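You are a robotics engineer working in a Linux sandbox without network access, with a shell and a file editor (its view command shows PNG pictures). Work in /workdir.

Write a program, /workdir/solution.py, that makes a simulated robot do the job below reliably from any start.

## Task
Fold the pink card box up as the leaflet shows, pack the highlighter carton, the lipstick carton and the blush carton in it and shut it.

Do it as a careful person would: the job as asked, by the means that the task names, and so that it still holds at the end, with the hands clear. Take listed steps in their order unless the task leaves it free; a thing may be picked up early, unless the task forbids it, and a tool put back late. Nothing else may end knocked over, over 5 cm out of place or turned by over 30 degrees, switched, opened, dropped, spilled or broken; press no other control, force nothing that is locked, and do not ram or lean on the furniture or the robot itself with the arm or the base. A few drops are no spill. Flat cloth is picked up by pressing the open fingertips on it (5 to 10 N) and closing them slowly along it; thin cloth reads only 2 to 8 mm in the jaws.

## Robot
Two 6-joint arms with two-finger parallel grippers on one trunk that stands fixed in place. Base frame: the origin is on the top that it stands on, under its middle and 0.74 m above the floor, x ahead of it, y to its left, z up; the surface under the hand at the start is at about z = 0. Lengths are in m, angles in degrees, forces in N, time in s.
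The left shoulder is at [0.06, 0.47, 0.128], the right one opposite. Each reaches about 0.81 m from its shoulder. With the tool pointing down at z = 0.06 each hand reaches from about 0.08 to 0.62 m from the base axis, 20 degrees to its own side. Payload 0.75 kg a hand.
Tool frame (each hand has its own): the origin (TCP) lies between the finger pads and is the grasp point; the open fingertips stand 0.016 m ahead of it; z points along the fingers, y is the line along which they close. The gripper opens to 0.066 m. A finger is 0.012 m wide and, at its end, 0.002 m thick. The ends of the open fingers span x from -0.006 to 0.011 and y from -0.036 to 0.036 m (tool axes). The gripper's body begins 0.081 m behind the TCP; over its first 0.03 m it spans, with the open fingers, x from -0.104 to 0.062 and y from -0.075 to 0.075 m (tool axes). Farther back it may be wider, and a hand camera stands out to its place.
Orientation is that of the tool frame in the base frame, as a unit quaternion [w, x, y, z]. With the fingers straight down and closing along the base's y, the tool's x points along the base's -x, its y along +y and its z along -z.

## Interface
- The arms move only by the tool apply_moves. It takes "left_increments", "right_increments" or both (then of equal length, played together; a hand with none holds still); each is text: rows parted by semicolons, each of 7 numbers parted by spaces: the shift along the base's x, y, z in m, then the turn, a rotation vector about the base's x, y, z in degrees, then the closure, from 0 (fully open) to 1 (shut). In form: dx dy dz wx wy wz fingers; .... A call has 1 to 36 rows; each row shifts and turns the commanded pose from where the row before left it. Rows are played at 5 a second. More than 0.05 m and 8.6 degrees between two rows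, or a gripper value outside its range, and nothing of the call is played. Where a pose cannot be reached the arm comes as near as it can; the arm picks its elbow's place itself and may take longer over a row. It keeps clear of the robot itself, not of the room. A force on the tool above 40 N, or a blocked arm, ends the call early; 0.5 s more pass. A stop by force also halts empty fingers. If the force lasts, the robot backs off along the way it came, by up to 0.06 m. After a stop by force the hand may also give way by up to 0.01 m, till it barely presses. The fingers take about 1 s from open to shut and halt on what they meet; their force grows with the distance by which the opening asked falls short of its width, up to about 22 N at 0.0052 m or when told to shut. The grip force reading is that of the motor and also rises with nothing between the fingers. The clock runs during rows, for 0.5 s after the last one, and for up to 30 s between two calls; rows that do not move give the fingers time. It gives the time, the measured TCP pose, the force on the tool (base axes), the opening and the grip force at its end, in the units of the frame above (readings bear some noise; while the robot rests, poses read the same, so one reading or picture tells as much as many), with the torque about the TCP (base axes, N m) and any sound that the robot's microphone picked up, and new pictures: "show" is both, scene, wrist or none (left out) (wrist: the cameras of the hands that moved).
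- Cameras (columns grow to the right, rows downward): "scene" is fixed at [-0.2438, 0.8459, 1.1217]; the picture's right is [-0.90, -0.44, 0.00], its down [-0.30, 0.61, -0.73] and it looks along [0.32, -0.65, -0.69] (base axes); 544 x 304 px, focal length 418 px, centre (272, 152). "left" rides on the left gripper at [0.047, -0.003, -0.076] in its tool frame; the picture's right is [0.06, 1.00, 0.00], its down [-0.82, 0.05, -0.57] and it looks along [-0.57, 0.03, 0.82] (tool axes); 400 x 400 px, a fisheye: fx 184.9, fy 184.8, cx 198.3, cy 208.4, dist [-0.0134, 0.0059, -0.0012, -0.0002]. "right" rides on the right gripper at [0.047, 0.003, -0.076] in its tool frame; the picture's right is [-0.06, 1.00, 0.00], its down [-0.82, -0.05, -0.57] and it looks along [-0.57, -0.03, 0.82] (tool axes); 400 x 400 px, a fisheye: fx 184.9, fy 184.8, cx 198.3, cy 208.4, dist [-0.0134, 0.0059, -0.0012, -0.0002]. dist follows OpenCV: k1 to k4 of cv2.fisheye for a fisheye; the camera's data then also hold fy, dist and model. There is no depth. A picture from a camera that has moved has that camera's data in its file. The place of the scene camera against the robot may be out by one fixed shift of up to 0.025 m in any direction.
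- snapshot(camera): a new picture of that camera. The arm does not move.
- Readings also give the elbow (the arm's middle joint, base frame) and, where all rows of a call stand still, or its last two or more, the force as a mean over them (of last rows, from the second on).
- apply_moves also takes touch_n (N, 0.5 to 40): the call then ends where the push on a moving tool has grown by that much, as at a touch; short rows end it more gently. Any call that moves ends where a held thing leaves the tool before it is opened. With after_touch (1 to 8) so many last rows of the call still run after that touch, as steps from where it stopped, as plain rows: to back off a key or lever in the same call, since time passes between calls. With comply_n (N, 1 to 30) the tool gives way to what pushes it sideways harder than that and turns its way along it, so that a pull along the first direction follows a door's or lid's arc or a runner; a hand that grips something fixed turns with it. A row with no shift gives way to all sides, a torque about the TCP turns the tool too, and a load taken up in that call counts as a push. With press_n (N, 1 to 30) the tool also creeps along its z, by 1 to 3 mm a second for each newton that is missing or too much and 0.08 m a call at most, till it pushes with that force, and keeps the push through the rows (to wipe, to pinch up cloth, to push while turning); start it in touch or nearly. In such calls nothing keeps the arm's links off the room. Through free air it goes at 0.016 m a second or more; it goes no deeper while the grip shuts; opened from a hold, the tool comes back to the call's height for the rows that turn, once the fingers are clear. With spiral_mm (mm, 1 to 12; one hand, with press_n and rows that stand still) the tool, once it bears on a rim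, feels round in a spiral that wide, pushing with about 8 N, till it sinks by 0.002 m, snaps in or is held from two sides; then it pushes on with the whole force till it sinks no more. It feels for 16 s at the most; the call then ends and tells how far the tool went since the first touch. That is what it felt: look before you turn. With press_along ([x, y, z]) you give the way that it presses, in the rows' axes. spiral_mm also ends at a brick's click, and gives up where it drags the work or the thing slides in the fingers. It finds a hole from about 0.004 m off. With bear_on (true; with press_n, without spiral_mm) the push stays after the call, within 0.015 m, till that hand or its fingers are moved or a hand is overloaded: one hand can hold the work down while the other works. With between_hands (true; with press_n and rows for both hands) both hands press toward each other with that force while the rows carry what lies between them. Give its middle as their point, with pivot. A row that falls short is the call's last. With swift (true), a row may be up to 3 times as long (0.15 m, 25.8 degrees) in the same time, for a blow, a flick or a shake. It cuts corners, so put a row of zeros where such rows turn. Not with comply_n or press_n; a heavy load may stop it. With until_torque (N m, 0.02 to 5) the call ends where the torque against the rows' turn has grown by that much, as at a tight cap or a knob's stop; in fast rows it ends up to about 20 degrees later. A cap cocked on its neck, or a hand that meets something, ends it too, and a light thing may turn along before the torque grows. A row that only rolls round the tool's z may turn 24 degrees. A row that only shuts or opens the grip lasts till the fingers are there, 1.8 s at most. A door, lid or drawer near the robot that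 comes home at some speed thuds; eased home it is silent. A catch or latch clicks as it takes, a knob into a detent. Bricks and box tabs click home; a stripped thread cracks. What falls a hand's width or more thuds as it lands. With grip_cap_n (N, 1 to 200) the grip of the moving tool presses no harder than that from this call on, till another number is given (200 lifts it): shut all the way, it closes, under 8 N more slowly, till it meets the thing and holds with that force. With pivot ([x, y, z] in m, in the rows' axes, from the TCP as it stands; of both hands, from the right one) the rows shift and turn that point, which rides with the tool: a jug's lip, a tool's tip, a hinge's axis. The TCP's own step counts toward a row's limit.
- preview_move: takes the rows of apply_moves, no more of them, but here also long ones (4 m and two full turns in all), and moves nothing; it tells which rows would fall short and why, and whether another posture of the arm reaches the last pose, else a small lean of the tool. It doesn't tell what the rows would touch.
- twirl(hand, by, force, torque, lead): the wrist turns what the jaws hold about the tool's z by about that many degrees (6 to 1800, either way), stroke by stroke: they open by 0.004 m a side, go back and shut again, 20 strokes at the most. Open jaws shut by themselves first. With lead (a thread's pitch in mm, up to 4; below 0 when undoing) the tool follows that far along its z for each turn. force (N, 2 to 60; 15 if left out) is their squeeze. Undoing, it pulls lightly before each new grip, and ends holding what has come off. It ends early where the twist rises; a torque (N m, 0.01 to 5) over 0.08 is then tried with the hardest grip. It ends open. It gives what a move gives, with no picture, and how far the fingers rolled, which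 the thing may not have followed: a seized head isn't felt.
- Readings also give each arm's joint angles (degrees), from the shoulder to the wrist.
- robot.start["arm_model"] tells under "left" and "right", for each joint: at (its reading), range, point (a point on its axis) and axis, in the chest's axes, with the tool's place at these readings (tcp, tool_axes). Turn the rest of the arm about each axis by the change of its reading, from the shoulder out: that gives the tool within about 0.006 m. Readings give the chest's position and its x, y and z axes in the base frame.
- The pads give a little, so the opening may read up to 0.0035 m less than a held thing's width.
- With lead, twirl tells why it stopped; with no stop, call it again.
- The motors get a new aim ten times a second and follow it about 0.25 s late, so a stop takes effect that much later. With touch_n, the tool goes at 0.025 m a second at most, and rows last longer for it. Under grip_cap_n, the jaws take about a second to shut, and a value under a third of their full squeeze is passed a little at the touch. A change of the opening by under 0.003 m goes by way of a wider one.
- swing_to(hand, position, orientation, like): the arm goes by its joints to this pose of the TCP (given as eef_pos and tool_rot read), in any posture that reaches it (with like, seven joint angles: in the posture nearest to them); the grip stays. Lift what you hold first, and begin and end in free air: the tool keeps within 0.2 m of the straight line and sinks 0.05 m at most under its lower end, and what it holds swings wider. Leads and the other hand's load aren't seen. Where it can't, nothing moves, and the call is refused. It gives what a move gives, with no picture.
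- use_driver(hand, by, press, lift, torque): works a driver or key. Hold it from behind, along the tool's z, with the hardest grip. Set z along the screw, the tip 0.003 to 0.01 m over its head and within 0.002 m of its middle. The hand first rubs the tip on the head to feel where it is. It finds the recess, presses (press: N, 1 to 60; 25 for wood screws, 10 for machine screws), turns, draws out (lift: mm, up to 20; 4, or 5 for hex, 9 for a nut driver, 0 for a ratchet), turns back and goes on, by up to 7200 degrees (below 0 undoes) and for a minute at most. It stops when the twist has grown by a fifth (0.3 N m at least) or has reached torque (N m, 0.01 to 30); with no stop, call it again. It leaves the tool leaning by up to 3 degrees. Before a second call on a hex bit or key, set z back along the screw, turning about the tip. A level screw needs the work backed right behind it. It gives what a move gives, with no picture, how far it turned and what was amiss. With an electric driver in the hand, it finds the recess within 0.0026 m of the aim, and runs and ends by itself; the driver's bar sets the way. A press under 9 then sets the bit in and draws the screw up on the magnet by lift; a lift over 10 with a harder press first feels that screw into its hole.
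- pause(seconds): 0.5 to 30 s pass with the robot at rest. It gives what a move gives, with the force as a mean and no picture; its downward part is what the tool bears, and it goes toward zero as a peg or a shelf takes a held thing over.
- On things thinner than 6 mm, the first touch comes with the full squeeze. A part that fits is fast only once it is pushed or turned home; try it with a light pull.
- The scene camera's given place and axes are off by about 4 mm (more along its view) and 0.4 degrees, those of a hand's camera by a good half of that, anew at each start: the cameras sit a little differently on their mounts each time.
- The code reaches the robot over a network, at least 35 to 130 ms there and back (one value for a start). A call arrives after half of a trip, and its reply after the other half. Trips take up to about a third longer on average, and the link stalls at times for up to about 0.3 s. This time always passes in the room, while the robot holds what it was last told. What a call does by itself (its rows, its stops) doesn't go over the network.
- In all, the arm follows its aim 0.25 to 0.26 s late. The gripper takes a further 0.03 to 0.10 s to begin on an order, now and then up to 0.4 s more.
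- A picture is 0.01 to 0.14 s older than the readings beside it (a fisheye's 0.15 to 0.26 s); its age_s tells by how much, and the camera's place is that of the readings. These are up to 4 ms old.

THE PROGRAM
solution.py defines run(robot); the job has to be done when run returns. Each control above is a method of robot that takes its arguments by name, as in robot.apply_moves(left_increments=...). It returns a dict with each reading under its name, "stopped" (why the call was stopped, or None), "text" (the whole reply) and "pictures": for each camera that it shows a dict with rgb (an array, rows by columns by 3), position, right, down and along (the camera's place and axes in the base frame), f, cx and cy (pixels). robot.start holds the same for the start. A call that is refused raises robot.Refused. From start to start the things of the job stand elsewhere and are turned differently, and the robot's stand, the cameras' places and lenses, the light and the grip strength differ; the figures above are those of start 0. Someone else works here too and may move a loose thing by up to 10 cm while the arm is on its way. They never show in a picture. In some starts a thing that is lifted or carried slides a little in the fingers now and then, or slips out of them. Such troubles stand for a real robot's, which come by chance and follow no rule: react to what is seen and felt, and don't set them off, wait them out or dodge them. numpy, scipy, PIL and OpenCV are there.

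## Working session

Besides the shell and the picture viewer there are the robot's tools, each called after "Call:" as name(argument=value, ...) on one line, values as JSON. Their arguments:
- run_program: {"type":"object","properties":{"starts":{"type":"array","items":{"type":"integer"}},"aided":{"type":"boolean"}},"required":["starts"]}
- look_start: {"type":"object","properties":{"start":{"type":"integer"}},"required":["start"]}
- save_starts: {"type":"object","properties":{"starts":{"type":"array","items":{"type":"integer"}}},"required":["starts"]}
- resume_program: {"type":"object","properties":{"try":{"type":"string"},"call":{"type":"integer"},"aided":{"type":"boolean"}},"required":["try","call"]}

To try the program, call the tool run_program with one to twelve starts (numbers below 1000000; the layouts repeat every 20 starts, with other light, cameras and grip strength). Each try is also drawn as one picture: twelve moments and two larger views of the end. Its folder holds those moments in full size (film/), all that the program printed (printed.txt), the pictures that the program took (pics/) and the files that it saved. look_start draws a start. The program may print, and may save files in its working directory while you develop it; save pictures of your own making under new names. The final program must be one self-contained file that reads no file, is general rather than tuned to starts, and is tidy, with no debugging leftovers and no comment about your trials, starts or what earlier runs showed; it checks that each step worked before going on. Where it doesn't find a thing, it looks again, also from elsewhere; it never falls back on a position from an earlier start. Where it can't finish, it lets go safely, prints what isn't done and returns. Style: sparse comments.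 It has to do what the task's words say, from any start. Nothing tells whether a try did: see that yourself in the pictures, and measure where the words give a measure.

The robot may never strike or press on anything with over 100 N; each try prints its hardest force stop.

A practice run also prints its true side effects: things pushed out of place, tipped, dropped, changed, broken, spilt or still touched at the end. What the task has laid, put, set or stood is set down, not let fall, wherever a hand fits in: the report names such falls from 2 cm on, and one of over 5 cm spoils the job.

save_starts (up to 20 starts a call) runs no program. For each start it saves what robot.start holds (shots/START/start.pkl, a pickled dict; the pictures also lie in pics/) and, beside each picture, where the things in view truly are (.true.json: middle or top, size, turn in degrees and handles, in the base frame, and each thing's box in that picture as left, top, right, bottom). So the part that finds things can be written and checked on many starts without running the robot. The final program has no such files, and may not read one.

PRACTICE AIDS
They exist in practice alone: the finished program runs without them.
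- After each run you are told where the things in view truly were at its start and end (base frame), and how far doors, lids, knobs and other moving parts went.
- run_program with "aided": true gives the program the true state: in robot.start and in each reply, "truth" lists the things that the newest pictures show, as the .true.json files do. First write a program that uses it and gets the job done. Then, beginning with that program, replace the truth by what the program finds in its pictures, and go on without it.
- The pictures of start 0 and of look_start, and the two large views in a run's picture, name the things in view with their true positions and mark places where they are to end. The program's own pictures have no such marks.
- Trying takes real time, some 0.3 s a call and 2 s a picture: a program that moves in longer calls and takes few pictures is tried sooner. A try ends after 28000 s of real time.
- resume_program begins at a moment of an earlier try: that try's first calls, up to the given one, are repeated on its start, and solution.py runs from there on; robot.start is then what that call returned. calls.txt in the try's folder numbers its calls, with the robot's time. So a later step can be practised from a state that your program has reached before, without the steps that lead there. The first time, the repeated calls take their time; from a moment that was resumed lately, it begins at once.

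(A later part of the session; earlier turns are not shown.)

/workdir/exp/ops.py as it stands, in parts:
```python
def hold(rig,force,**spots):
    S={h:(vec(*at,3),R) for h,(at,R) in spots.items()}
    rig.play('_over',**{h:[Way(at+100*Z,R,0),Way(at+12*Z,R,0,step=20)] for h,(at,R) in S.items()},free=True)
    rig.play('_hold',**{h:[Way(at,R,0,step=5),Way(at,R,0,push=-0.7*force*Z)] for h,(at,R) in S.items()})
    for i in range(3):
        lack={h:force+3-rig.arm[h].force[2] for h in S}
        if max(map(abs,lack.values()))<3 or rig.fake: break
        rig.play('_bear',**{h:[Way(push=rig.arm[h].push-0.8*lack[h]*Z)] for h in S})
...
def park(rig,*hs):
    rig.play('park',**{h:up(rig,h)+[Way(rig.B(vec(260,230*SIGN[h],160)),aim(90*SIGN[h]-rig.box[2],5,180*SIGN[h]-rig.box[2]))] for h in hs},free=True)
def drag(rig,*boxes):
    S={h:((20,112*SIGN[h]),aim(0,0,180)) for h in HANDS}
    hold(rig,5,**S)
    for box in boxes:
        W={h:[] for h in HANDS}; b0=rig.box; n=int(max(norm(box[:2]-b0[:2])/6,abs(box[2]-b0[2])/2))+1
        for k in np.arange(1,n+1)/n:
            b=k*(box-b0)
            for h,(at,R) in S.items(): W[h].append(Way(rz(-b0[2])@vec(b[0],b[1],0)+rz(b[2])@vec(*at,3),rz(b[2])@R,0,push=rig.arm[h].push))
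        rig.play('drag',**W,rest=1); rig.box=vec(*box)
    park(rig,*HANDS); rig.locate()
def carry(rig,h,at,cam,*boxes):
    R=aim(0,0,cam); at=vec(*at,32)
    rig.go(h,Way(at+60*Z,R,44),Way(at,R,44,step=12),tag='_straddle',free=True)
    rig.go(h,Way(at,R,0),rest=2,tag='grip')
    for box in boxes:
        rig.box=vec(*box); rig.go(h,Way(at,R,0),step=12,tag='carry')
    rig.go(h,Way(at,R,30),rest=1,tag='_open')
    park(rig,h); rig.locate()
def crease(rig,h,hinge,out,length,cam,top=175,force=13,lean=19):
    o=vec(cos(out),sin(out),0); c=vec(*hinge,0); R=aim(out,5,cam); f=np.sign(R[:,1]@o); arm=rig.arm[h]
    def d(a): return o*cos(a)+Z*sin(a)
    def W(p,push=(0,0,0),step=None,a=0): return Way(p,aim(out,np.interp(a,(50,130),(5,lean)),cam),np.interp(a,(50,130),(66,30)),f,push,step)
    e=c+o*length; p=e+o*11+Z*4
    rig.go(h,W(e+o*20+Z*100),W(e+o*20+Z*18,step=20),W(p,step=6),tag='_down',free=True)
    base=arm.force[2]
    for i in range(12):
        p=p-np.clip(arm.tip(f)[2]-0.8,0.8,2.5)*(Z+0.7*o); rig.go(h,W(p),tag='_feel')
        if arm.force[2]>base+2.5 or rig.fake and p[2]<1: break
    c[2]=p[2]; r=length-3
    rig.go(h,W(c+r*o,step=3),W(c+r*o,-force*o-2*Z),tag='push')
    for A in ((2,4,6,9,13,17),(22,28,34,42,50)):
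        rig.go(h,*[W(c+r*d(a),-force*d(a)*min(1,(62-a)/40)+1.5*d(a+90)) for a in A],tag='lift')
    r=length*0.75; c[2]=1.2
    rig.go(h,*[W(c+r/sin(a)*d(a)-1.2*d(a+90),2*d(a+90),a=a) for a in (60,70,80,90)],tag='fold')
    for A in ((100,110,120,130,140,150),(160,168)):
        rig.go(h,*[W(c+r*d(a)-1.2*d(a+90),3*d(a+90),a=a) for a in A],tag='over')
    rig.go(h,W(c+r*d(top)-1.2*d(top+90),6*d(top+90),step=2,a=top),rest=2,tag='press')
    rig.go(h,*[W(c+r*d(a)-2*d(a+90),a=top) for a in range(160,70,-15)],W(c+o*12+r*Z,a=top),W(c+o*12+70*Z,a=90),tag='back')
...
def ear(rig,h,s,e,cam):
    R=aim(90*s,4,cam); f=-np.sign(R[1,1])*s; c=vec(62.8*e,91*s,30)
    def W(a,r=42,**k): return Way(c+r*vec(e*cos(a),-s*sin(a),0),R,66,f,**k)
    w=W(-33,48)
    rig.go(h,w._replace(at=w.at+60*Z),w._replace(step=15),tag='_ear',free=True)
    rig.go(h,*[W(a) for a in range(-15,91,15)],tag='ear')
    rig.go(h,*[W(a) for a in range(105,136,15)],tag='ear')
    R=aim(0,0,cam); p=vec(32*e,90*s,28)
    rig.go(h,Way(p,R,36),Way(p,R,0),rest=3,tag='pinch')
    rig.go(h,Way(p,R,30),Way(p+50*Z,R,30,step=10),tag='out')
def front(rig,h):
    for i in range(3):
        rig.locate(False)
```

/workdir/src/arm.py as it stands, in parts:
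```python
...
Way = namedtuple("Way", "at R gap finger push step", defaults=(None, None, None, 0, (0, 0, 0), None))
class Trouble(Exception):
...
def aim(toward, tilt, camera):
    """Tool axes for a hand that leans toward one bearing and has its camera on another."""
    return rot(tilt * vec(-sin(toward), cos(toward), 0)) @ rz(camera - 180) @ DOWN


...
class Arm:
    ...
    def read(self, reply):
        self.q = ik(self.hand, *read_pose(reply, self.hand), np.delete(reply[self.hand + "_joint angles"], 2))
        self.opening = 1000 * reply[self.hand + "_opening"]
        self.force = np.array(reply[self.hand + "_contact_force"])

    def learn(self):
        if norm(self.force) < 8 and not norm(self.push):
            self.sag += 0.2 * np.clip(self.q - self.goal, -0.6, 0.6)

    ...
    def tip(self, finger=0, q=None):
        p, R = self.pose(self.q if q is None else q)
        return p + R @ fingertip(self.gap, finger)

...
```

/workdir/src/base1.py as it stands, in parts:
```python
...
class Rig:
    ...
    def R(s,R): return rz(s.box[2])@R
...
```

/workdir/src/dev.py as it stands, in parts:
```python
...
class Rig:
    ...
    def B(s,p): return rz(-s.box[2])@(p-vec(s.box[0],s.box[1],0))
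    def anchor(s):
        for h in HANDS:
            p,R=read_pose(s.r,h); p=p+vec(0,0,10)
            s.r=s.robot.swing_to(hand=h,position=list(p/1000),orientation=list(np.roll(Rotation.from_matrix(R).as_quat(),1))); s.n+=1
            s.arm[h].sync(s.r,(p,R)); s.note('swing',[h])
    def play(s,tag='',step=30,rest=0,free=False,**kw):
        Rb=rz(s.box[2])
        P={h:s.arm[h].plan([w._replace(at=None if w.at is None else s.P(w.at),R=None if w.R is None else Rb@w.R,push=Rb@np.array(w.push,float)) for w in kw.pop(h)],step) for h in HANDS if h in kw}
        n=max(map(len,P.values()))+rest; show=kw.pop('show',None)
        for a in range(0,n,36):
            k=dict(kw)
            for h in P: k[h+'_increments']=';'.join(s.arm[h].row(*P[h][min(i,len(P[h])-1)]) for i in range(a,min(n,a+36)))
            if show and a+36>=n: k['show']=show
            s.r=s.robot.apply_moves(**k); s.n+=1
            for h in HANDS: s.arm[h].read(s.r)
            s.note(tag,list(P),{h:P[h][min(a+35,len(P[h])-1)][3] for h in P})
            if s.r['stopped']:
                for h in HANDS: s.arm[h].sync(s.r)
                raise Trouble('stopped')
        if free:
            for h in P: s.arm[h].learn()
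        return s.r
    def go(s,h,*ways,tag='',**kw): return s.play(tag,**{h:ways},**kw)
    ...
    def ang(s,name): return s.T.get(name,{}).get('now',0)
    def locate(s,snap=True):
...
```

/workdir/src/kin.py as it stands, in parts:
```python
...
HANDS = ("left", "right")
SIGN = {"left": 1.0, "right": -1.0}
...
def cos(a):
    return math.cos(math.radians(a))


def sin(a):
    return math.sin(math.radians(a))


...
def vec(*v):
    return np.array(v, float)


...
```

```bash
cd /workdir && python3 - <<'E'
s=open('exp/ops.py').read()
s=s[:s.index('def crease')]+'''def pry(rig,h,hinge,out,length,cam,force=15):
    o=vec(cos(out),sin(out),0); c=vec(*hinge,0); R=aim(out,5,cam); f=np.sign(R[:,1]@o); arm=rig.arm[h]
    def d(a): return o*cos(a)+Z*sin(a)
    def W(p,push=(0,0,0),step=None): return Way(p,R,66,f,push,step)
    e=c+o*length; p=e+o*11+Z*4
    rig.go(h,W(e+o*20+Z*100),W(e+o*20+Z*18,step=20),W(p,step=6),tag='_down',free=True)
    base=arm.force[2]
    for i in range(12):
        p=p-np.clip(arm.tip(f)[2]-0.8,0.8,2.5)*(Z+0.7*o); rig.go(h,W(p),tag='_feel')
        if arm.force[2]>base+2.5 or rig.fake and p[2]<1: break
    c[2]=p[2]; r=length-3
    rig.go(h,W(c+r*o,step=3),W(c+r*o,-force*o-2*Z),tag='push')
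    for A in ((2,4,6,9,13,17),(22,27,32,37,42)):
        rig.go(h,*[W(c+r*d(a),-force*d(a)+1.5*d(a+90)) for a in A],tag='lift')
    rig.go(h,W(c+r*d(28),-force*d(28)*0.7,step=5),W(c+length*d(15),step=5),W(c+(length+8)*d(15)),tag='off')
def fold(rig,h,hinge,out,length,cam,start,top=175,lean=19):
    o=vec(cos(out),sin(out),0); c=vec(*hinge,1.2); R=aim(out,lean,cam); f=np.sign(R[:,1]@o); arm=rig.arm[h]
    def d(a): return o*cos(a)+Z*sin(a)
    def W(p,push=(0,0,0),step=None,a=0): return Way(p,R,np.interp(a,(50,130),(66,30)),f,push,step)
    r=length*0.75; low=np.clip(length*sin(start)-1.5,0,length-r)
    def E(a,far=0): return c+length*d(a)+far*o+np.interp(a,(35,75),(low,length-r))*R[:,2]/cos(lean)
    rig.go(h,W(E(start,16)+20*Z),W(E(start,10),step=6),tag='behind')
    for A in (np.linspace(start,50,8),(60,70,80,90)):
        rig.go(h,*[W(E(a),2*d(a+90)-d(a)*np.interp(a,(25,50),(5,0)),a=a) for a in A],tag='fold')
    for A in ((100,110,120,130,140,150),(160,168)):
        rig.go(h,*[W(c+r*d(a)-1.2*d(a+90),3*d(a+90),a=a) for a in A],tag='over')
    rig.go(h,W(c+r*d(top)-1.2*d(top+90),5*d(top+90),step=2,a=top),rest=2,tag='press')
    rig.go(h,*[W(c+r*d(a)-2*d(a+90),a=top) for a in range(160,70,-15)],W(c+o*12+r*Z,a=top),W(c+o*12+70*Z,a=90),tag='back')
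def crease(rig,h,name,hinge,out,length,cam,**k):
    for i in range(3):
        rig.locate(False)
        if rig.ang(name)<5: pry(rig,h,hinge,out,length,cam)
        rig.locate(False)
        if rig.fake or rig.ang(name)>=5: fold(rig,h,hinge,out,length,cam,rig.ang(name) or 15,**k)
        if rig.fake or rig.ang(name)>50: return
    raise Trouble(name)
def side(rig,h):
    s=SIGN[h]; crease(rig,h,h+' side',(15,91*s),90*s,53,180)
'''+s[s.index('def ear'):]
s=s.replace("hold(rig,5,**S)","hold(rig,8,**S)")
open('exp/ops.py','w').write(s)
E
./mk ops e13 && python3 tools/dry.py 2; grep -e '^#[4567] ' runs/015*/printed.txt
```

```text
#21 over |r[15 -57 22] ['71 29 85 13 50 40; NEAR 24 l_rail r_rail '] 
#22 over |r[15 -52 11] ['71 31 85 14 48 40; NEAR 18 l_rail r_rail '] 
#23 press |r[15. -51.5 5.9] ['71 31 85 14 48 39; NEAR 16 l_rail r_rail '] 
#24 back |r[15 -103 71] ['68 20 89 13 55 38; NEAR 19 l_rail r_rail '] 
#40 over |l[15 52 11] ['74 3 129 -2 28 100; NEAR 21 l_rail r_fish '] 
#41 press |l[15. 51.5 5.9] ['74 4 129 -2 27 100; NEAR 19 l_rail r_fish '] 
#42 back |l[15 103 71] ['74 -11 132 -2 40 100; NEAR 21 l_rail r_fish '] 
t=166
#4 _over |l[20 113 14] e[0.1 0.8 -0.6] F[1 -1 2] |r[20 -112 14] e[-0.3 0.5 -0.8] F[0 1 2]  
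#5 _hold |l[20. 112.9 2.3] e[0. 0.9 -0.7] F[-1 2 10] |r[19.4 -112.3 3. ] e[-0.6 -0.3 0. ] F[2 0 11]  
#6 _bear |l[20. 112.9 2.3] e[0. 0.9 -0.7] F[0 2 7] |r[19.4 -112.3 3. ] e[-0.6 -0.3 0. ] F[-1 -4 6]  
#7 drag |l[-80.6 212. 1.5] e[1.6 1. -1.5] F[3 -5 -2] |r[23.9 13.7 3.3] e[0.6 0.3 0.3] F[-1 -7 1]  pink(170 43 1 7/0)
```

Call:
run_program(starts=[2], aided=true)

```text
start 2: the program ran to its end; ended at 83 s after 43 calls; force stops 1, the hardest at 40 N; side effects: order box is still touched; picture: runs/016_start2/film.png
truly, at the start (base frame, m): pink card box middle [0.192, -0.033, 0.001], turned -98.0 degrees; highlighter carton middle [0.066, -0.263, 0.017], turned -83.0 degrees; pink card box inside top [0.194, -0.034, 0.003], turned -98.0 degrees; lipstick carton middle [0.154, -0.261, 0.019], turned -94.0 degrees; blush carton middle [0.242, -0.259, 0.017], turned -97.0 degrees; white wash cloth middle [0.305, -0.442, 0.019], its own corners [[0.378, -0.394, 0.003], [0.371, -0.505, 0.003], [0.236, -0.401, 0.003], [0.378, -0.367, 0.013]], 36% lying open; lilac tray middle [0.44, -0.705, 0.018], turned -90.0 degrees; pink card box right lid wing middle [0.358, -0.165, 0.001], turned to 0.0 degrees (shut 90.0, open 0.0); narrow work board middle [0.154, -0.261, 0.004], turned -89.0 degrees; pink card box right back ear middle [0.266, -0.162, 0.001], turned to 0.0 degrees (shut 90.0, open 0.0); white tray middle [0.125, -0.662, 0.018], turned -90.0 degrees
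truly, at the end (base frame, m): pink card box middle [0.165, 0.064, 0.001], turned -75.0 degrees; highlighter carton middle [0.066, -0.263, 0.017], turned -83.0 degrees; pink card box inside top [0.166, 0.065, 0.003], turned -75.0 degrees; lipstick carton middle [0.154, -0.261, 0.019], turned -94.0 degrees; blush carton middle [0.242, -0.259, 0.017], turned -97.0 degrees; pink card box left side middle [0.134, 0.177, 0.006], turned to 10.5 degrees (shut 90.0, open 0.0); pink card box right side middle [0.189, -0.025, 0.028], turned to 87.6 degrees (shut 90.0, open 0.0); pink card box left back ear middle [0.222, 0.201, 0.006], turned to 0.1 degrees (shut 90.0, open 0.0); pink card box front wall middle [0.076, 0.04, 0.001], turned to 0.0 degrees (shut 90.0, open 0.0); pink card box right front ear middle [0.112, -0.065, 0.027], turned to -39.7 degrees (shut 90.0, open 0.0); pink card box back wall middle [0.253, 0.089, 0.001], turned to 0.1 degrees (shut 90.0, open 0.0); pink card box right back ear middle [0.276, -0.02, 0.027], turned to -40.3 degrees (shut 90.0, open 0.0); pink card box left front ear middle [0.045, 0.153, 0.006], turned to 0.2 degrees (shut 90.0, open 0.0); pink card box wall top middle [0.048, 0.032, 0.001], turned to 0.0 degrees (shut 90.0, open 0.0); pink card box inner wall middle [0.02, 0.025, 0.001], turned to -0.0 degrees (shut 90.0, open 0.0); pink card box left lid wing middle [0.313, 0.216, 0.001], turned to 0.0 degrees (shut 90.0, open 0.0)
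truly, parts that move: pink card box right lid wing turns from 90 (shut) to 0 (open) degrees: 0 at the start, 0 to 0 on the way, 0 at the end; pink card box right back ear turns from 90 (shut) to 0 (open) degrees: 0 at the start, -80.4 to 0.2 on the way, -40.3 at the end; pink card box right side turns from 90 (shut) to 0 (open) degrees: -0 at the start, -0 to 163.2 on the way, 87.6 at the end; pink card box left side turns from 90 (shut) to 0 (open) degrees: -0 at the start, -0 to 32.7 on the way, 10.5 at the end; pink card box left back ear turns from 90 (shut) to 0 (open) degrees: 0 at the start, 0 to 0.1 on the way, 0.1 at the end; pink card box back wall turns from 90 (shut) to 0 (open) degrees: -0 at the start, -0 to 0.2 on the way, 0.1 at the end; pink card box left front ear turns from 90 (shut) to 0 (open) degrees: -0 at the start, -0 to 0.2 on the way, 0.2 at the end; pink card box lid turns from 90 (shut) to 0 (open) degrees: -0 at the start, -0.1 to -0 on the way, -0 at the end
```

```bash
cd /workdir && ./pr 0 220
```

```text
runs/016_start2
#0 start |l[127 527 255] e[0. 0. 0.] F[0 0 -1] |r[252 -383 260] e[0. 0. 0.] F[0 0 0]  blus(242 -259 17 -7/0) lips(154 -261 19 -4/0) high(66 -263 17 7/0) pink(192 -33 1 -8/0)
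#1 swing |l[126 526 259] e[0. 0. 0.] F[-5 -1 -4]  
#2 swing |r[251 -383 265] e[0. 0. 0.] F[-4 0 -4]  
#3 park |l[29 271 158] e[-0.8 0.3 -2.1] F[1 -1 2] |r[97 -188 157] e[1.6 -2.6 -3. ] F[1 1 3]  
#9 drag |l[-78.6 210.4 2.6] e[3.7 -0.6 -0.4] F[5 -6 2] |r[23.7 12.3 3.4] e[0.3 -1.1 0.4] F[-1 -8 1]  pink(165 64 1 15/0)
#10 park |l[148 112 159] e[0.8 0.4 -1. ] F[-2 4 -2] |r[-10 -321 161] e[-0.1 -0. 0.6] F[4 3 1]  
#11 snap scene  
box [164.   65.   15.2]
box [164.   64.   15.3]
#18 push |r[16.8 -143. 1.1] e[1.8 -2. 1.2] F[-4 -21 2]  
#19 lift |r[17 -142 8] e[1.9 -3.5 -6.4] F[2 -14 -4]  rs=8
#20 lift |r[17 -138 24] e[2. -9.4 -9.7] F[-3 -22 4]  rs=26
#21 off |r[14 -150 13] e[-0.7 -0.2 -2.7] F[4 6 -2]  rs=8
box [164.   65.   15.2]
#22 behind |r[13.2 -151.6 1.2] e[-1.8 -0.2 -1.5] F[-2 -3 9]  
#23 fold |r[16 -122 31] e[0.7 -0.4 -1.7] F[-3 -8 -1]  rs=50
#24 fold |r[16 -87 40] e[1.4 -0.4 -0.7] F[-3 -9 1]  rs=98
#25 over |r[16 -59 26] e[0.9 -1.9 4. ] F[-6 -13 12]  rs=144 rbe=-14 rfe=-14
#26 over |r[16 -55 21] e[0.9 -2.7 9.9] F[-10 -19 19] o31.4  rs=154 rbe=-45 rfe=-45
#27 press |r[16 -53 15] e[1. -1.2 9. ] F[-6 -14 22]  rs=163 rbe=-80 rfe=-79
#28 back |r[15 -104 67] e[0.4 -1. -4.2] F[1 0 -4]  rs=88 rbe=-40 rfe=-40
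#29 park |l[136 135 160] e[-0.1 0.5 0.4] F[-1 -1 -3] |r[16 -313 156] e[0.1 -3. -4.1] F[2 1 0]  
#30 snap scene  
box [164.   65.   15.4]
box [164.   65.   15.4]
#38 push |l[14.2 142.5 0.3] e[-0.8 1.5 0.1] F[1 19 9]  
#39 lift |l[14 141 12] e[-0.8 2.2 -2.8] F[1 13 -5]  ls=13
#40 lift |l[15 134 29] e[-0.5 6. -4.8] F[1 15 2]  ls=33
#41 off |l[17 149 16] e[1.6 -0.6 -0.5] F[0 -5 -2]  ls=10
box [165.   64.   15.2]
#42 behind |l[14.7 151.5 1. ] e[-0.3 1.2 -1.7] F[0 4 10]  
#43 fold |l[14.5 150.1 1. ] e[-0.5 28.5 -30.7] F[0 -2 3] ['stopped in row 3 (left hand): the force on the tool passed its limit at 40 N (the readings are from after the stop); the commanded pose is now the measured one']
TROUBLE stopped
t=83
```

```bash
cd /workdir && python3 - <<'E'
s=open('exp/ops.py').read()
s=s.replace("for A in ((2,4,6,9,13,17),(22,27,32,37,42)):","for A in ((2,4,6,9,13,17),(22,27,32,38,44,50)):")
s=s.replace("c=vec(*hinge,1.2); R=aim(out,lean,cam); f=","c=vec(*hinge,1.2); R=aim(out,6,cam); f=")
s=s.replace("return Way(p,R,np.interp(a,(50,130),(66,30)),f,push,step)","return Way(p,aim(out,np.interp(a,(40,110),(6,lean)),cam),np.interp(a,(50,130),(66,30)),f,push,step)")
s=s.replace("low=np.clip(length*sin(start)-1.5,0,length-r)","low=np.clip(length*sin(start)-2,0,length-r)")
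s=s.replace("*R[:,2]/cos(lean)","*R[:,2]")
s=s.replace("rig.go(h,W(E(start,16)+20*Z),W(E(start,10),step=6),tag='behind')","rig.go(h,W(E(start,20)+20*Z),W(E(start,14)+5*Z,step=6),tag='behind',free=0.8)\n    rig.go(h,W(E(start,8),step=4),tag='behind')")
s=s.replace("w=W(-33,48)","a0=min(0,rig.ang(h+(' back' if e>0 else ' front')+' ear'))-33; w=W(a0,48)").replace("for a in range(-15,91,15)]","for a in np.linspace(a0+18,90,10)]")
open('exp/ops.py','w').write(s)
s=open('src/arm.py').read()
s=s.replace("def learn(self):","def learn(self, gain):").replace("self.sag += 0.2 *","self.sag += gain *")
open('src/arm.py','w').write(s)
s=open('src/dev.py').read()
s=s.replace("s.arm[h].learn()","s.arm[h].learn(0.3 if free is True else free)")
open('src/dev.py','w').write(s)
E
cat > exp/e14.py <<'E'
def main(rig):
    rig.locate()
    hold(rig,20,right=((0,-38),aim(-90,18,115)))
    side(rig,'left')
    for e in (1,-1): rig.locate(False); ear(rig,'left',1,e,180)
    park(rig,*HANDS); rig.locate()
    hold(rig,15,left=((0,38),aim(90,18,230)))
    for e in (1,-1): rig.locate(False); ear(rig,'right',-1,e,180)
    park(rig,*HANDS); rig.locate()
    carry(rig,'left',(0,91),0,(190,75,45),(225,60,62),(270,25,90))
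E
./mk 016:29 ops e14 && python3 tools/dry.py 016:29; head -32 runs/016*/calls.txt | tail -5 | cut -c1-150
```

```text
#45 over |l[15 52 11] ['72 5 126 1 28 90; NEAR 21 l_rail r_fish '] 
#46 press |l[15. 51.5 5.9] ['72 6 126 1 27 90; NEAR 19 l_rail r_fish '] 
#47 back |l[15 103 71] ['71 -7 126 1 45 90; NEAR 21 l_rail r_fish '] 
t=174
28 53.9 s apply_moves
29 59.1 s apply_moves
30 59.2 s snapshot
31 62.9 s apply_moves
32 64.9 s apply_moves
```

Call:
resume_program(try="016_start2", call=29, aided=true)

```text
start 2: the program ran to its end; ended at 74 s after 9 calls; force stops 1, the hardest at 40 N; side effects: order box is still touched; picture: runs/017_start2/film.png
truly, at the start (base frame, m): pink card box middle [0.192, -0.033, 0.001], turned -98.0 degrees; highlighter carton middle [0.066, -0.263, 0.017], turned -83.0 degrees; pink card box inside top [0.194, -0.034, 0.003], turned -98.0 degrees; lipstick carton middle [0.154, -0.261, 0.019], turned -94.0 degrees; blush carton middle [0.242, -0.259, 0.017], turned -97.0 degrees; white wash cloth middle [0.305, -0.442, 0.019], its own corners [[0.378, -0.394, 0.003], [0.371, -0.505, 0.003], [0.236, -0.401, 0.003], [0.378, -0.367, 0.013]], 36% lying open; lilac tray middle [0.44, -0.705, 0.018], turned -90.0 degrees; pink card box right lid wing middle [0.358, -0.165, 0.001], turned to 0.0 degrees (shut 90.0, open 0.0); narrow work board middle [0.154, -0.261, 0.004], turned -89.0 degrees; pink card box right back ear middle [0.266, -0.162, 0.001], turned to 0.0 degrees (shut 90.0, open 0.0); white tray middle [0.125, -0.662, 0.018], turned -90.0 degrees
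truly, at the end (base frame, m): pink card box middle [0.164, 0.065, 0.001], turned -75.0 degrees; highlighter carton middle [0.066, -0.263, 0.017], turned -83.0 degrees; pink card box inside top [0.166, 0.066, 0.003], turned -75.0 degrees; lipstick carton middle [0.154, -0.261, 0.019], turned -94.0 degrees; blush carton middle [0.242, -0.259, 0.017], turned -97.0 degrees; pink card box left side middle [0.133, 0.179, 0.001], turned to 0.1 degrees (shut 90.0, open 0.0); pink card box right side middle [0.189, -0.024, 0.028], turned to 87.2 degrees (shut 90.0, open 0.0); pink card box left back ear middle [0.221, 0.203, 0.001], turned to 0.1 degrees (shut 90.0, open 0.0); pink card box front wall middle [0.075, 0.041, 0.001], turned to 0.0 degrees (shut 90.0, open 0.0); pink card box back wall middle [0.253, 0.09, 0.001], turned to 0.0 degrees (shut 90.0, open 0.0); pink card box right front ear middle [0.111, -0.064, 0.026], turned to -39.7 degrees (shut 90.0, open 0.0); pink card box right back ear middle [0.275, -0.019, 0.026], turned to -40.3 degrees (shut 90.0, open 0.0); pink card box left front ear middle [0.044, 0.154, 0.001], turned to 0.2 degrees (shut 90.0, open 0.0); pink card box wall top middle [0.047, 0.033, 0.001], turned to 0.0 degrees (shut 90.0, open 0.0); pink card box inner wall middle [0.02, 0.026, 0.001], turned to -0.0 degrees (shut 90.0, open 0.0); pink card box left lid wing middle [0.312, 0.217, 0.001], turned to 0.0 degrees (shut 90.0, open 0.0)
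truly, parts that move: pink card box right lid wing turns from 90 (shut) to 0 (open) degrees: 0 at the start, 0 to 0 on the way, 0 at the end; pink card box right back ear turns from 90 (shut) to 0 (open) degrees: 0 at the start, -80.4 to 0.2 on the way, -40.3 at the end; pink card box right side turns from 90 (shut) to 0 (open) degrees: -0 at the start, -0 to 163.2 on the way, 87.2 at the end; pink card box left side turns from 90 (shut) to 0 (open) degrees: -0 at the start, -0 to 0.1 on the way, 0.1 at the end; pink card box left back ear turns from 90 (shut) to 0 (open) degrees: 0 at the start, 0 to 0.1 on the way, 0.1 at the end; pink card box back wall turns from 90 (shut) to 0 (open) degrees: -0 at the start, -0 to 0.2 on the way, 0 at the end; pink card box left front ear turns from 90 (shut) to 0 (open) degrees: -0 at the start, -0 to 0.2 on the way, 0.2 at the end; pink card box lid turns from 90 (shut) to 0 (open) degrees: -0 at the start, -0.1 to -0 on the way, -0 at the end
```

```bash
cd /workdir && ./pr 0 220
```

```text
runs/017_start2
#29 start |l[136 135 160] e[0. 0.4 0.4] F[0 0 -4] |r[15 -313 156] e[-0. -2.7 -4.1] F[2 0 -1]  blus(242 -259 17 -7/0) lips(154 -261 19 -4/0) high(66 -263 17 7/0) pink(164 65 1 15/0) rbe=-40 rs=88 rfe=-40
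#30 snap scene  
box [164.   65.   15.4]
box [164.   65.   15.4]
#38 push |l[14.8 149.2 0.5] e[-0.2 8.2 0.6] F[0 -2 2] ['stopped in row 6 (left hand): the force on the tool passed its limit at 40 N (the readings are from after the stop); the commanded pose is now the measured one'] 
TROUBLE stopped
t=74
```

```bash
cd /workdir && grep -e '^#3[1-9] ' runs/017*/printed.txt | cut -c1-100;  grep -e '_feel' -e '_down' -e push runs/016*/printed.txt | cut -c1-100; tail -12 runs/017*/calls.txt
```

```text
#31 _over |r[-4 -38 15] e[-3.9 0.5 0.2] F[0 0 2]  
#32 _hold |r[-2.5 -37.5 4.8] e[-2.5 0.5 1.8] F[-1 -2 22]  
#33 _down |l[15. 154.4 2.2] e[0. -0.6 -1.8] F[-1 3 1]  
#34 _feel |l[14.3 152.1 2. ] e[-0.7 -1.9 -0.7] F[0 3 0]  
#35 _feel |l[14.8 151.5 0.8] e[-0.2 -1.7 -0.7] F[0 3 2]  
#36 _feel |l[14.9 151.3 0.8] e[-0.1 -1.4 0.2] F[-1 3 1]  
#37 _feel |l[14.9 151. 0.7] e[-0.1 -1.1 0.8] F[0 6 4]  
#38 push |l[14.8 149.2 0.5] e[-0.2 8.2 0.6] F[0 -2 2] ['stopped in row 6 (left hand): the force on t
#14 _down |r[14.1 -154.2 4.9] e[-0.9 0.8 0.9] F[-3 -5 1]  
#15 _feel |r[14.7 -152.7 1.6] e[-0.3 0.6 0.1] F[-3 -4 1]  
#16 _feel |r[14.7 -151.6 0.8] e[-0.3 1. 0.1] F[-4 -5 2]  
#17 _feel |r[14.8 -151.5 0.8] e[-0.2 0.6 0.9] F[-4 -6 4]  
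#18 push |r[16.8 -143. 1.1] e[1.8 -2. 1.2] F[-4 -21 2]  
#34 _down |l[15.3 154.6 3. ] e[0.3 -0.4 -1. ] F[0 4 1]  
#35 _feel |l[14.4 152. 1.4] e[-0.6 -1.5 -0.5] F[-1 4 2]  
#36 _feel |l[14.4 151.6 1.3] e[-0.6 -1.3 0.3] F[0 3 2]  
#37 _feel |l[14.6 150.9 0.6] e[-0.4 -1.5 0.4] F[0 6 6]  
#38 push |l[14.2 142.5 0.3] e[-0.8 1.5 0.1] F[1 19 9]  
27 51.3 s apply_moves
28 53.9 s apply_moves
29 59.1 s apply_moves
30 59.2 s snapshot
31 62.8 s apply_moves
32 64.8 s apply_moves
33 68.6 s apply_moves
34 69.6 s apply_moves
35 70.4 s apply_moves
36 71.2 s apply_moves
37 72.0 s apply_moves
38 73.8 s apply_moves
```

```bash
cd /workdir && python3 - <<'E'
s=open('exp/ops.py').read()
a=s.index("    e=c+o*length; p=e+o*11"); b=s.index("    for A in ((2,4,6")
s=s[:a]+'''    e=c+o*length; p=e+o*7+Z*5
    rig.go(h,W(e+o*16+Z*100),W(e+o*16+Z*18,step=20),W(p,step=6),tag='_down',free=0.6)
    base=arm.force[2]
    for i in range(12):
        t=rig.B(arm.tip(f)); dz=np.clip(t[2]-1,0.7,2.2); p=p-dz*Z-o*np.clip((t-e)@o-2.5-0.6*(t[2]-dz),-1,dz)*(t[2]>2); rig.go(h,W(p),tag='feel')
        if arm.force[2]>base+2.5 or rig.fake and p[2]<1: break
    c[2]=p[2]; r=length-3
    rig.go(h,W(c+r*o,-5*o-Z,step=3),W(c+r*o,-force*o-2*Z),tag='push')
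'''+s[b:]
open('exp/ops.py','w').write(s)
E
cat > exp/e13.py <<'E'
def main(rig):
    rig.anchor()
    park(rig,*HANDS)
    drag(rig,(160,12,1))
    hold(rig,20,left=((0,35),aim(90,18,250)))
    side(rig,'right')
    park(rig,*HANDS); rig.locate()
    hold(rig,20,right=((0,-38),aim(-90,18,115)))
    side(rig,'left')
    for e in (1,-1): rig.locate(False); ear(rig,'left',1,e,180)
    park(rig,*HANDS); rig.locate()
    hold(rig,15,left=((0,38),aim(90,18,250)))
    for e in (1,-1): rig.locate(False); ear(rig,'right',-1,e,180)
    park(rig,*HANDS); rig.locate()
    carry(rig,'left',(0,91),0,(165,40,20),(190,60,45),(225,55,62),(270,25,90))
E
./mk ops e13 && python3 tools/dry.py 2
```

```text
#22 over |r[15 -57 22] ['72 16 108 8 37 61; NEAR 23 l_fish r_rail '] 
#23 over |r[15 -52 11] ['72 18 107 8 35 61; NEAR 14 l_fish r_rail '] 
#24 press |r[15. -51.5 5.9] ['72 18 107 8 35 61; NEAR 13 l_fish r_rail '] 
#25 back |r[15 -103 71] ['71 7 108 5 48 63; NEAR 15 l_fish r_rail '] 
#42 over |l[15 52 11] ['71 14 113 10 34 68; NEAR 21 l_rail r_fish '] 
#43 press |l[15. 51.5 5.9] ['71 15 113 10 33 68; NEAR 19 l_rail r_fish '] 
#44 back |l[15 103 71] ['69 3 114 6 48 71; NEAR 21 l_rail r_fish '] 
t=168
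```

Call:
run_program(starts=[2], aided=true)

```text
start 2: the program ran to its end; ended at 166 s after 80 calls; force stops 0; side effects: none; picture: runs/018_start2/film.png
truly, at the start (base frame, m): pink card box middle [0.192, -0.033, 0.001], turned -98.0 degrees; highlighter carton middle [0.066, -0.263, 0.017], turned -83.0 degrees; pink card box inside top [0.194, -0.034, 0.003], turned -98.0 degrees; lipstick carton middle [0.154, -0.261, 0.019], turned -94.0 degrees; blush carton middle [0.242, -0.259, 0.017], turned -97.0 degrees; white wash cloth middle [0.305, -0.442, 0.019], its own corners [[0.378, -0.394, 0.003], [0.371, -0.505, 0.003], [0.236, -0.401, 0.003], [0.378, -0.367, 0.013]], 36% lying open; lilac tray middle [0.44, -0.705, 0.018], turned -90.0 degrees; pink card box right lid wing middle [0.358, -0.165, 0.001], turned to 0.0 degrees (shut 90.0, open 0.0); narrow work board middle [0.154, -0.261, 0.004], turned -89.0 degrees; pink card box right back ear middle [0.266, -0.162, 0.001], turned to 0.0 degrees (shut 90.0, open 0.0); white tray middle [0.125, -0.662, 0.018], turned -90.0 degrees
truly, at the end (base frame, m): pink card box middle [0.176, 0.01, 0.001], turned -91.0 degrees; highlighter carton middle [0.066, -0.263, 0.017], turned -83.0 degrees; pink card box inside top [0.177, 0.01, 0.003], turned -91.0 degrees; lipstick carton middle [0.154, -0.261, 0.019], turned -94.0 degrees; blush carton middle [0.242, -0.259, 0.017], turned -97.0 degrees; pink card box left back ear middle [0.268, 0.107, 0.027], turned to -13.9 degrees (shut 90.0, open 0.0); pink card box right back ear middle [0.264, -0.091, 0.027], turned to -13.5 degrees (shut 90.0, open 0.0); narrow work board middle [0.154, -0.261, 0.004], turned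 -89.0 degrees; pink card box left side middle [0.178, 0.102, 0.028], turned to 87.1 degrees (shut 90.0, open 0.0); pink card box right side middle [0.174, -0.082, 0.028], turned to 88.9 degrees (shut 90.0, open 0.0); pink card box left lid wing middle [0.36, 0.113, 0.001], turned to 0.3 degrees (shut 90.0, open 0.0); pink card box right lid wing middle [0.356, -0.101, 0.001], turned to 0.4 degrees (shut 90.0, open 0.0); pink card box left front ear middle [0.087, 0.112, 0.027], turned to -16.1 degrees (shut 90.0, open 0.0); white wash cloth middle [0.305, -0.442, 0.019], its own corners [[0.378, -0.394, 0.003], [0.371, -0.505, 0.003], [0.236, -0.401, 0.003], [0.378, -0.367, 0.013]], 36% lying open; pink card box right front ear middle [0.083, -0.088, 0.027], turned to -15.3 degrees (shut 90.0, open 0.0); pink card box back wall middle [0.268, 0.008, 0.001], turned to 0.0 degrees (shut 90.0, open 0.0)
truly, parts that move: pink card box right lid wing turns from 90 (shut) to 0 (open) degrees: 0 at the start, 0 to 0.4 on the way, 0.4 at the end; pink card box right back ear turns from 90 (shut) to 0 (open) degrees: 0 at the start, -80.4 to 11.3 on the way, -13.5 at the end; pink card box right side turns from 90 (shut) to 0 (open) degrees: -0 at the start, -0 to 163.5 on the way, 88.9 at the end; pink card box left side turns from 90 (shut) to 0 (open) degrees: -0 at the start, -0 to 163.3 on the way, 87.1 at the end; pink card box left back ear turns from 90 (shut) to 0 (open) degrees: 0 at the start, -80.4 to 10.1 on the way, -13.9 at the end; pink card box back wall turns from 90 (shut) to 0 (open) degrees: -0 at the start, -7.9 to 0.2 on the way, 0 at the end; pink card box left front ear turns from 90 (shut) to 0 (open) degrees: -0 at the start, -79.4 to 0.1 on the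 way, -16.1 at the end; pink card box lid turns from 90 (shut) to 0 (open) degrees: -0 at the start, -0.1 to 5.6 on the way, -0.1 at the end
```

```bash
cd /workdir && ./pr 0 160
```

```text
runs/018_start2
#0 start |l[127 527 255] e[0. 0. 0.] F[0 0 -1] |r[252 -383 260] e[0. 0. 0.] F[0 0 0]  blus(242 -259 17 -7/0) lips(154 -261 19 -4/0) high(66 -263 17 7/0) pink(19
#1 swing |l[126 526 259] e[0. 0. 0.] F[-5 -1 -4]  
#2 swing |r[251 -383 265] e[0. 0. 0.] F[-4 0 -4]  
#3 park |l[30 272 158] e[0.2 1.5 -2.2] F[1 0 3] |r[97 -188 157] e[1.9 -2.7 -2.8] F[1 1 3]  
#8 drag |l[-32.6 155.1 2.6] e[3.6 1. -0.4] F[5 -5 3] |r[5.7 -69.2 3. ] e[6.4 -2.2 0. ] F[2 -10 12]  pink(170 8 1 0/0)
#9 park |l[104 216 159] e[0.1 0.1 -1.2] F[3 -3 1] |r[95 -243 159] e[-0.4 0.5 -1. ] F[4 4 1]  
#10 snap scene  
box [170.    8.    0.1]
box [170.    7.    0.2]
#15 feel |r[15.3 -148.4 2.9] e[0.3 0.4 0.1] F[-3 -5 1]  
#16 feel |r[15.6 -146.8 0.9] e[0.6 0.6 0. ] F[-2 -6 3]  
#17 feel |r[15.5 -146.5 0.8] e[0.5 1. 0.6] F[-1 -3 5]  
#18 push |r[15.5 -142.9 1.1] e[0.5 -1.9 0.9] F[-1 -21 2]  
#19 lift |r[16 -142 10] e[0.7 -3.2 -4.4] F[0 -13 -5]  rs=10
#20 lift |r[16 -132 33] e[1.3 -9. -5.7] F[-2 -23 9]  rs=38
#21 off |r[16 -150 14] e[0.7 -0.3 -2.4] F[3 6 -2]  rs=11
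box [170.    8.    0.4]
#22 behind |r[15 -155 9] e[-0.5 0.9 0.7] F[-1 -3 2]  
#23 behind |r[15. -149.9 2.4] e[0. 0.4 -0.9] F[-2 -4 1]  
#24 fold |r[16 -127 30] e[0.9 -2.7 -2.3] F[-1 -4 -1]  rs=47
#25 fold |r[17 -92 38] e[1.9 -2.3 -3.1] F[0 -2 -3]  rs=91
#26 over |r[16 -59 26] e[1.4 -1.7 3.5] F[-3 -14 13] o31.4  rs=145 rbe=-15 rfe=-15
#27 over |r[16 -54 18] e[1.4 -2. 7.6] F[-3 -15 17] o31.4  rs=158 rbe=-59 rfe=-59
#28 press |r[17 -53 15] e[1.5 -1.3 8.8] F[-4 -17 26] o31.9  rs=164 rbe=-80 rfe=-80
#29 back |r[16 -105 67] e[1.4 -1.7 -4.2] F[0 -1 -3]  rs=89 rbe=-41 rfe=-40
#30 park |l[91 222 161] e[-0.2 0.3 0.8] F[4 -4 1] |r[90 -240 157] e[2. -1.3 -2.6] F[3 4 1]  
#31 snap scene  
box [171.    7.    0.3]
box [171.    8.    0.3]
#36 feel |l[15.1 149.2 2.5] e[0.1 0.4 -0.3] F[-1 5 2]  
#37 feel |l[15.3 147.8 1.6] e[0.3 0.4 0.2] F[-1 4 1]  
#38 feel |l[16. 145.9 1.6] e[1. -1.5 1. ] F[-1 2 2]  
#39 feel |l[16. 145.8 1.5] e[1. -1.6 1.6] F[0 2 2]  
#40 feel |l[16.1 144.2 1. ] e[1.1 -3.2 1.8] F[1 -2 2]  
#41 feel |l[16.1 144.3 0.4] e[1.1 -3.1 1.9] F[1 0 5]  
#42 push |l[15.9 142.3 0.4] e[0.9 1.3 1.8] F[0 21 9]  
#43 lift |l[16 141 9] e[0.9 2.7 -4.6] F[1 14 -5]  ls=9
#44 lift |l[7 119 34] e[-8. -4.3 -2.5] F[-2 6 0]  ls=10
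#45 off |l[15 150 13] e[0.4 0. -1.1] F[2 -6 -1]  
box [171.    7.    0.4]
#46 behind |l[14.2 157.8 6.5] e[-0.8 1.5 -1.7] F[-1 6 1]  
#47 behind |l[14.2 148.6 3.5] e[-0.8 -1.7 0.2] F[-2 4 1]  
#48 fold |l[15 125 33] e[0.3 0.6 0.8] F[-1 4 -2]  ls=50
#49 fold |l[16 88 42] e[1.2 -1.6 1.4] F[1 0 -1]  ls=96
#50 over |l[16 58 26] e[0.6 0.4 4.2] F[-3 13 12]  ls=144 lbe=-12 lfe=-12
#51 over |l[16 52 18] e[0.7 0.1 7.1] F[-4 12 14]  ls=158 lbe=-60 lfe=-60
#52 press |l[16 51 14] e[0.8 -0.3 8.3] F[-2 13 22]  ls=163 lbe=-80 lfe=-79
#53 back |l[16 103 70] e[1.4 -0.2 -0.9] F[-1 1 -3]  ls=88 lbe=-40 lfe=-39
box [171.    7.    0.3]
#55 ear |l[90 62 36] e[27. 12.9 5.7] F[8 6 5] o63.8  pink(171 7 4 0/2) lbe=10 ls=132 bw=-7 fw=2 l=5
#56 ear |l[34 60 29] e[0.7 -1.2 -0.6] F[3 -7 0]  pink(171 6 1 0/0) ls=88 lbe=-5 bw=0 fw=1
#57 pinch |l[33 90 29] e[0.8 -0.3 0.7] F[-2 6 0] o1.4  ls=91
#58 out |l[31 90 78] e[-0.7 0.1 -0. ] F[-1 0 -4]  ls=88
box [171.    6.    0.1]
#60 ear |l[-95 59 27] e[-32. 10.1 -2.6] F[-13 25 14] o62.7  pink(172 5 1 1/0) lfe=-0 ls=140 lbe=-12
#61 ear |l[-33 60 31] e[0.3 -1. 1.1] F[1 -6 0]  ls=138 lfe=-16 lbe=-14
#62 pinch |l[-31 88 29] e[0.6 -1.8 1.1] F[-1 6 0]  ls=104
#63 out |l[-31 90 78] e[0.5 -0.3 -0.3] F[1 0 -5]  ls=88
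#64 park |l[88 225 159] e[-1. 0.7 -0.6] F[3 -3 0] |r[89 -238 160] e[0.4 -1.5 -0.5] F[4 4 1]  pink(173 7 1 1/0)
#65 snap scene  
box [173.   7.   1.]
box [173.    7.    1.1]
#70 ear |r[92 -64 35] e[29.1 -15.4 4.8] F[8 -7 8] o64.1  pink(173 7 4 1/2) rbe=11 rs=131 bw=-8 fw=2 l=6
#71 ear |r[34 -62 29] e[0.8 -0.5 -0.7] F[3 6 -1]  pink(172 7 1 1/0) ls=87 rs=141 rbe=-16 bw=0 fw=1
#72 pinch |r[32 -89 29] e[-0.4 0.9 1.1] F[-2 -6 1]  rs=106 rbe=-14
#73 out |r[31 -90 77] e[-0.5 0.3 -1. ] F[0 0 -4]  rs=89
box [172.   7.   1.]
#75 ear |r[-90 -53 31] e[-27.5 -4.1 0.9] F[-11 -22 11] o63.3  pink(175 11 1 -1/0) rfe=-2 rs=140 iw=1 l=-0
#76 ear |r[-36 -61 30] e[-2.4 0.2 -0.2] F[1 6 0]  rs=137 rfe=-15
#77 pinch |r[-31 -89 30] e[1.2 1.1 1.7] F[-1 -5 1]  rs=102
#78 out |r[-32 -89 77] e[-0.3 1.1 -0.9] F[0 1 -4]  rs=89
#79 park |l[92 222 160] e[0.4 1. -0.5] F[3 -4 0] |r[85 -240 161] e[1.3 -1.3 1. ] F[3 3 1]  
#80 snap scene  
box [176.   10.   -1.2]
TROUBLE the left hand cannot reach [210. 152. 119.]
t=166
```

```bash
cd /workdir && python3 - <<'E'
s=open('exp/ops.py').read()
a=s.index("def ear"); b=s.index("def front")
s=s[:a]+'''def ear(rig,h,s,e,cam,shut=0):
    f=-np.sign(aim(0,0,cam)[1,1])*s; c=vec(62.8*e,91*s,12); r=42
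    def d(a): return vec(e*cos(a),-s*sin(a),0)
    def R(a,tilt): return aim(s*(90-e*a),tilt,cam)
    def W(a,r=r,**k): return Way(c+r*d(a)+vec(5*e*np.clip(a/20,-1,1),0,0)-1.2*d(a+90),R(np.clip(a,25,70),29),0,f,**k)
    a0=min(0,rig.ang(h+(' back' if e>0 else ' front')+' ear'))-33; w=W(a0,48)
    rig.go(h,w._replace(at=w.at+70*Z),w._replace(step=15),tag='_ear',free=True)
    for A in (np.linspace(a0+18,30,6),(45,60,75,90)): rig.go(h,*[W(a) for a in A],tag='ear')
    def V(a): return Way(c+r*d(a)+vec(5*e,0,8)-1.2*d(a+90),R(90,20),r*sin(a)+4,f)
    rig.go(h,V(90),tag='spread')
    rig.go(h,*[V(a) for a in range(100,151,10)],tag='ear')
    p=vec(30*e,90*s-s*shut/2,20)
    rig.go(h,Way(p,R(90,20),shut),rest=2,tag='pinch')
    rig.go(h,V(150),V(135),V(120),V(120)._replace(at=V(120).at+60*Z,step=10),tag='out')
'''+s[b:]
open('exp/ops.py','w').write(s)
E
cat > exp/e14.py <<'E'
def main(rig):
    for e in (1,-1): rig.locate(False); ear(rig,'left',1,e,180)
    park(rig,*HANDS); rig.locate()
    hold(rig,15,left=((0,38),aim(90,18,250)))
    for e in (1,-1): rig.locate(False); ear(rig,'right',-1,e,180,shut=9-3*e)
    park(rig,*HANDS); rig.locate()
    carry(rig,'left',(0,91),180,(165,40,20),(190,60,45),(225,55,62),(260,25,86))
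E
./mk 018:53 ops e14 && python3 tools/dry.py 018:53
```

```text
#58 ear |l[32 69 20] ['59 25 95 18 70 56; NEAR 22 l_rail r_rail '] 
#60 out |l[48 54 80] ['58 22 86 17 81 58; NEAR 22 l_rail r_rail '] 
#61 _ear |l[-71 137 12] ['90 -3 144 -43 18 133; JUMP 18 '] 
#63 ear |l[-69 49 12] ['97 18 111 -37 50 126; NEAR -1 l_rail pole '] 
#64 spread |l[-69 49 20] ['94 17 107 -23 58 111; NEAR 12 l_rail pole '] 
#65 ear |l[-32 69 20] ['88 15 110 -24 56 107; NEAR 21 l_wrist pole '] 
#79 _ear |r[-71 -137 12] ['90 -1 141 -42 17 123; Q5 17 JUMP 17 '] 
#80 ear |r[-105 -71 12] ['98 9 126 -42 25 128; NEAR 20 r_rail pole '] 
#81 ear |r[-69 -49 12] ['98 20 108 -38 50 118; NEAR -7 r_rail pole '] 
#82 spread |r[-69 -49 20] ['94 19 104 -24 58 103; NEAR 9 r_wrist pole '] 
#83 ear |r[-32 -69 20] ['89 17 107 -25 56 99; NEAR 9 r_wrist pole '] 
#85 out |r[-48 -54 80] ['91 13 100 -23 67 96; NEAR 16 r_wrist pole '] 
#86 park |l[90 222 160] |r[87 -238 160] ['47 -9 111 3 75 50; 48 -10 111 2 74 44; NEAR 16 r_wrist pole '] 
t=185
```

```bash
cd /workdir && sed -i "s/rig.ang(h+(' back'/rig.ang(HANDS[s<0]+(' back'/" exp/ops.py && cat > exp/e14.py <<'E'
def main(rig):
    rig.locate(False); ear(rig,'left',1,1,180)
    park(rig,*HANDS); rig.locate()
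    hold(rig,12,left=((-10,45),aim(90,18,250)))
    rig.locate(False); ear(rig,'right',-1,1,180,shut=6)
    park(rig,*HANDS); rig.locate()
    carry(rig,'left',(0,91),180,(175,30,15),(195,60,45),(225,55,62),(260,45,86))
    hold(rig,12,left=((40,0),aim(0,18,165)))
    for s in (1,-1): rig.locate(False); ear(rig,'right',s,-1,0,shut=8-2*s)
    park(rig,*HANDS); rig.locate()
E
./mk 018:53 ops e14 && python3 tools/dry.py 018:53
```

```text
#58 ear |l[32 69 20] ['59 25 95 18 70 56; NEAR 22 l_rail r_rail '] 
#60 out |l[48 54 80] ['58 22 86 17 81 58; NEAR 22 l_rail r_rail '] 
TROUBLE the right hand cannot reach [147. -55.  98.]
t=161
```

```bash
cd /workdir && sed -i "s/ear(rig,'right',s,-1,0,/ear(rig,'right',s,-1,180,/; s/left=((40,0),aim(0,18,165))/left=((55,0),aim(0,20,90))/" exp/e14.py && ./mk 018:53 ops e14 && python3 tools/dry.py 018:53
```

```text
#58 ear |l[32 69 20] ['59 25 95 18 70 56; NEAR 22 l_rail r_rail '] 
#60 out |l[48 54 80] ['58 22 86 17 81 58; NEAR 22 l_rail r_rail '] 
#85 _ear |r[-71 137 12] ['96 24 101 -37 51 29; NEAR -17 r_rail pole '] 
#86 ear |r[-105 71 12] ['86 17 113 -41 40 26; NEAR -3 r_rail pole '] 
#87 ear |r[-69 49 12] ['74 16 113 -12 20 -5; JUMP 16 '] 
#92 _ear |r[-71 -137 12] ['43 54 45 25 89 -48; JUMP 16 '] 
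t=195
```

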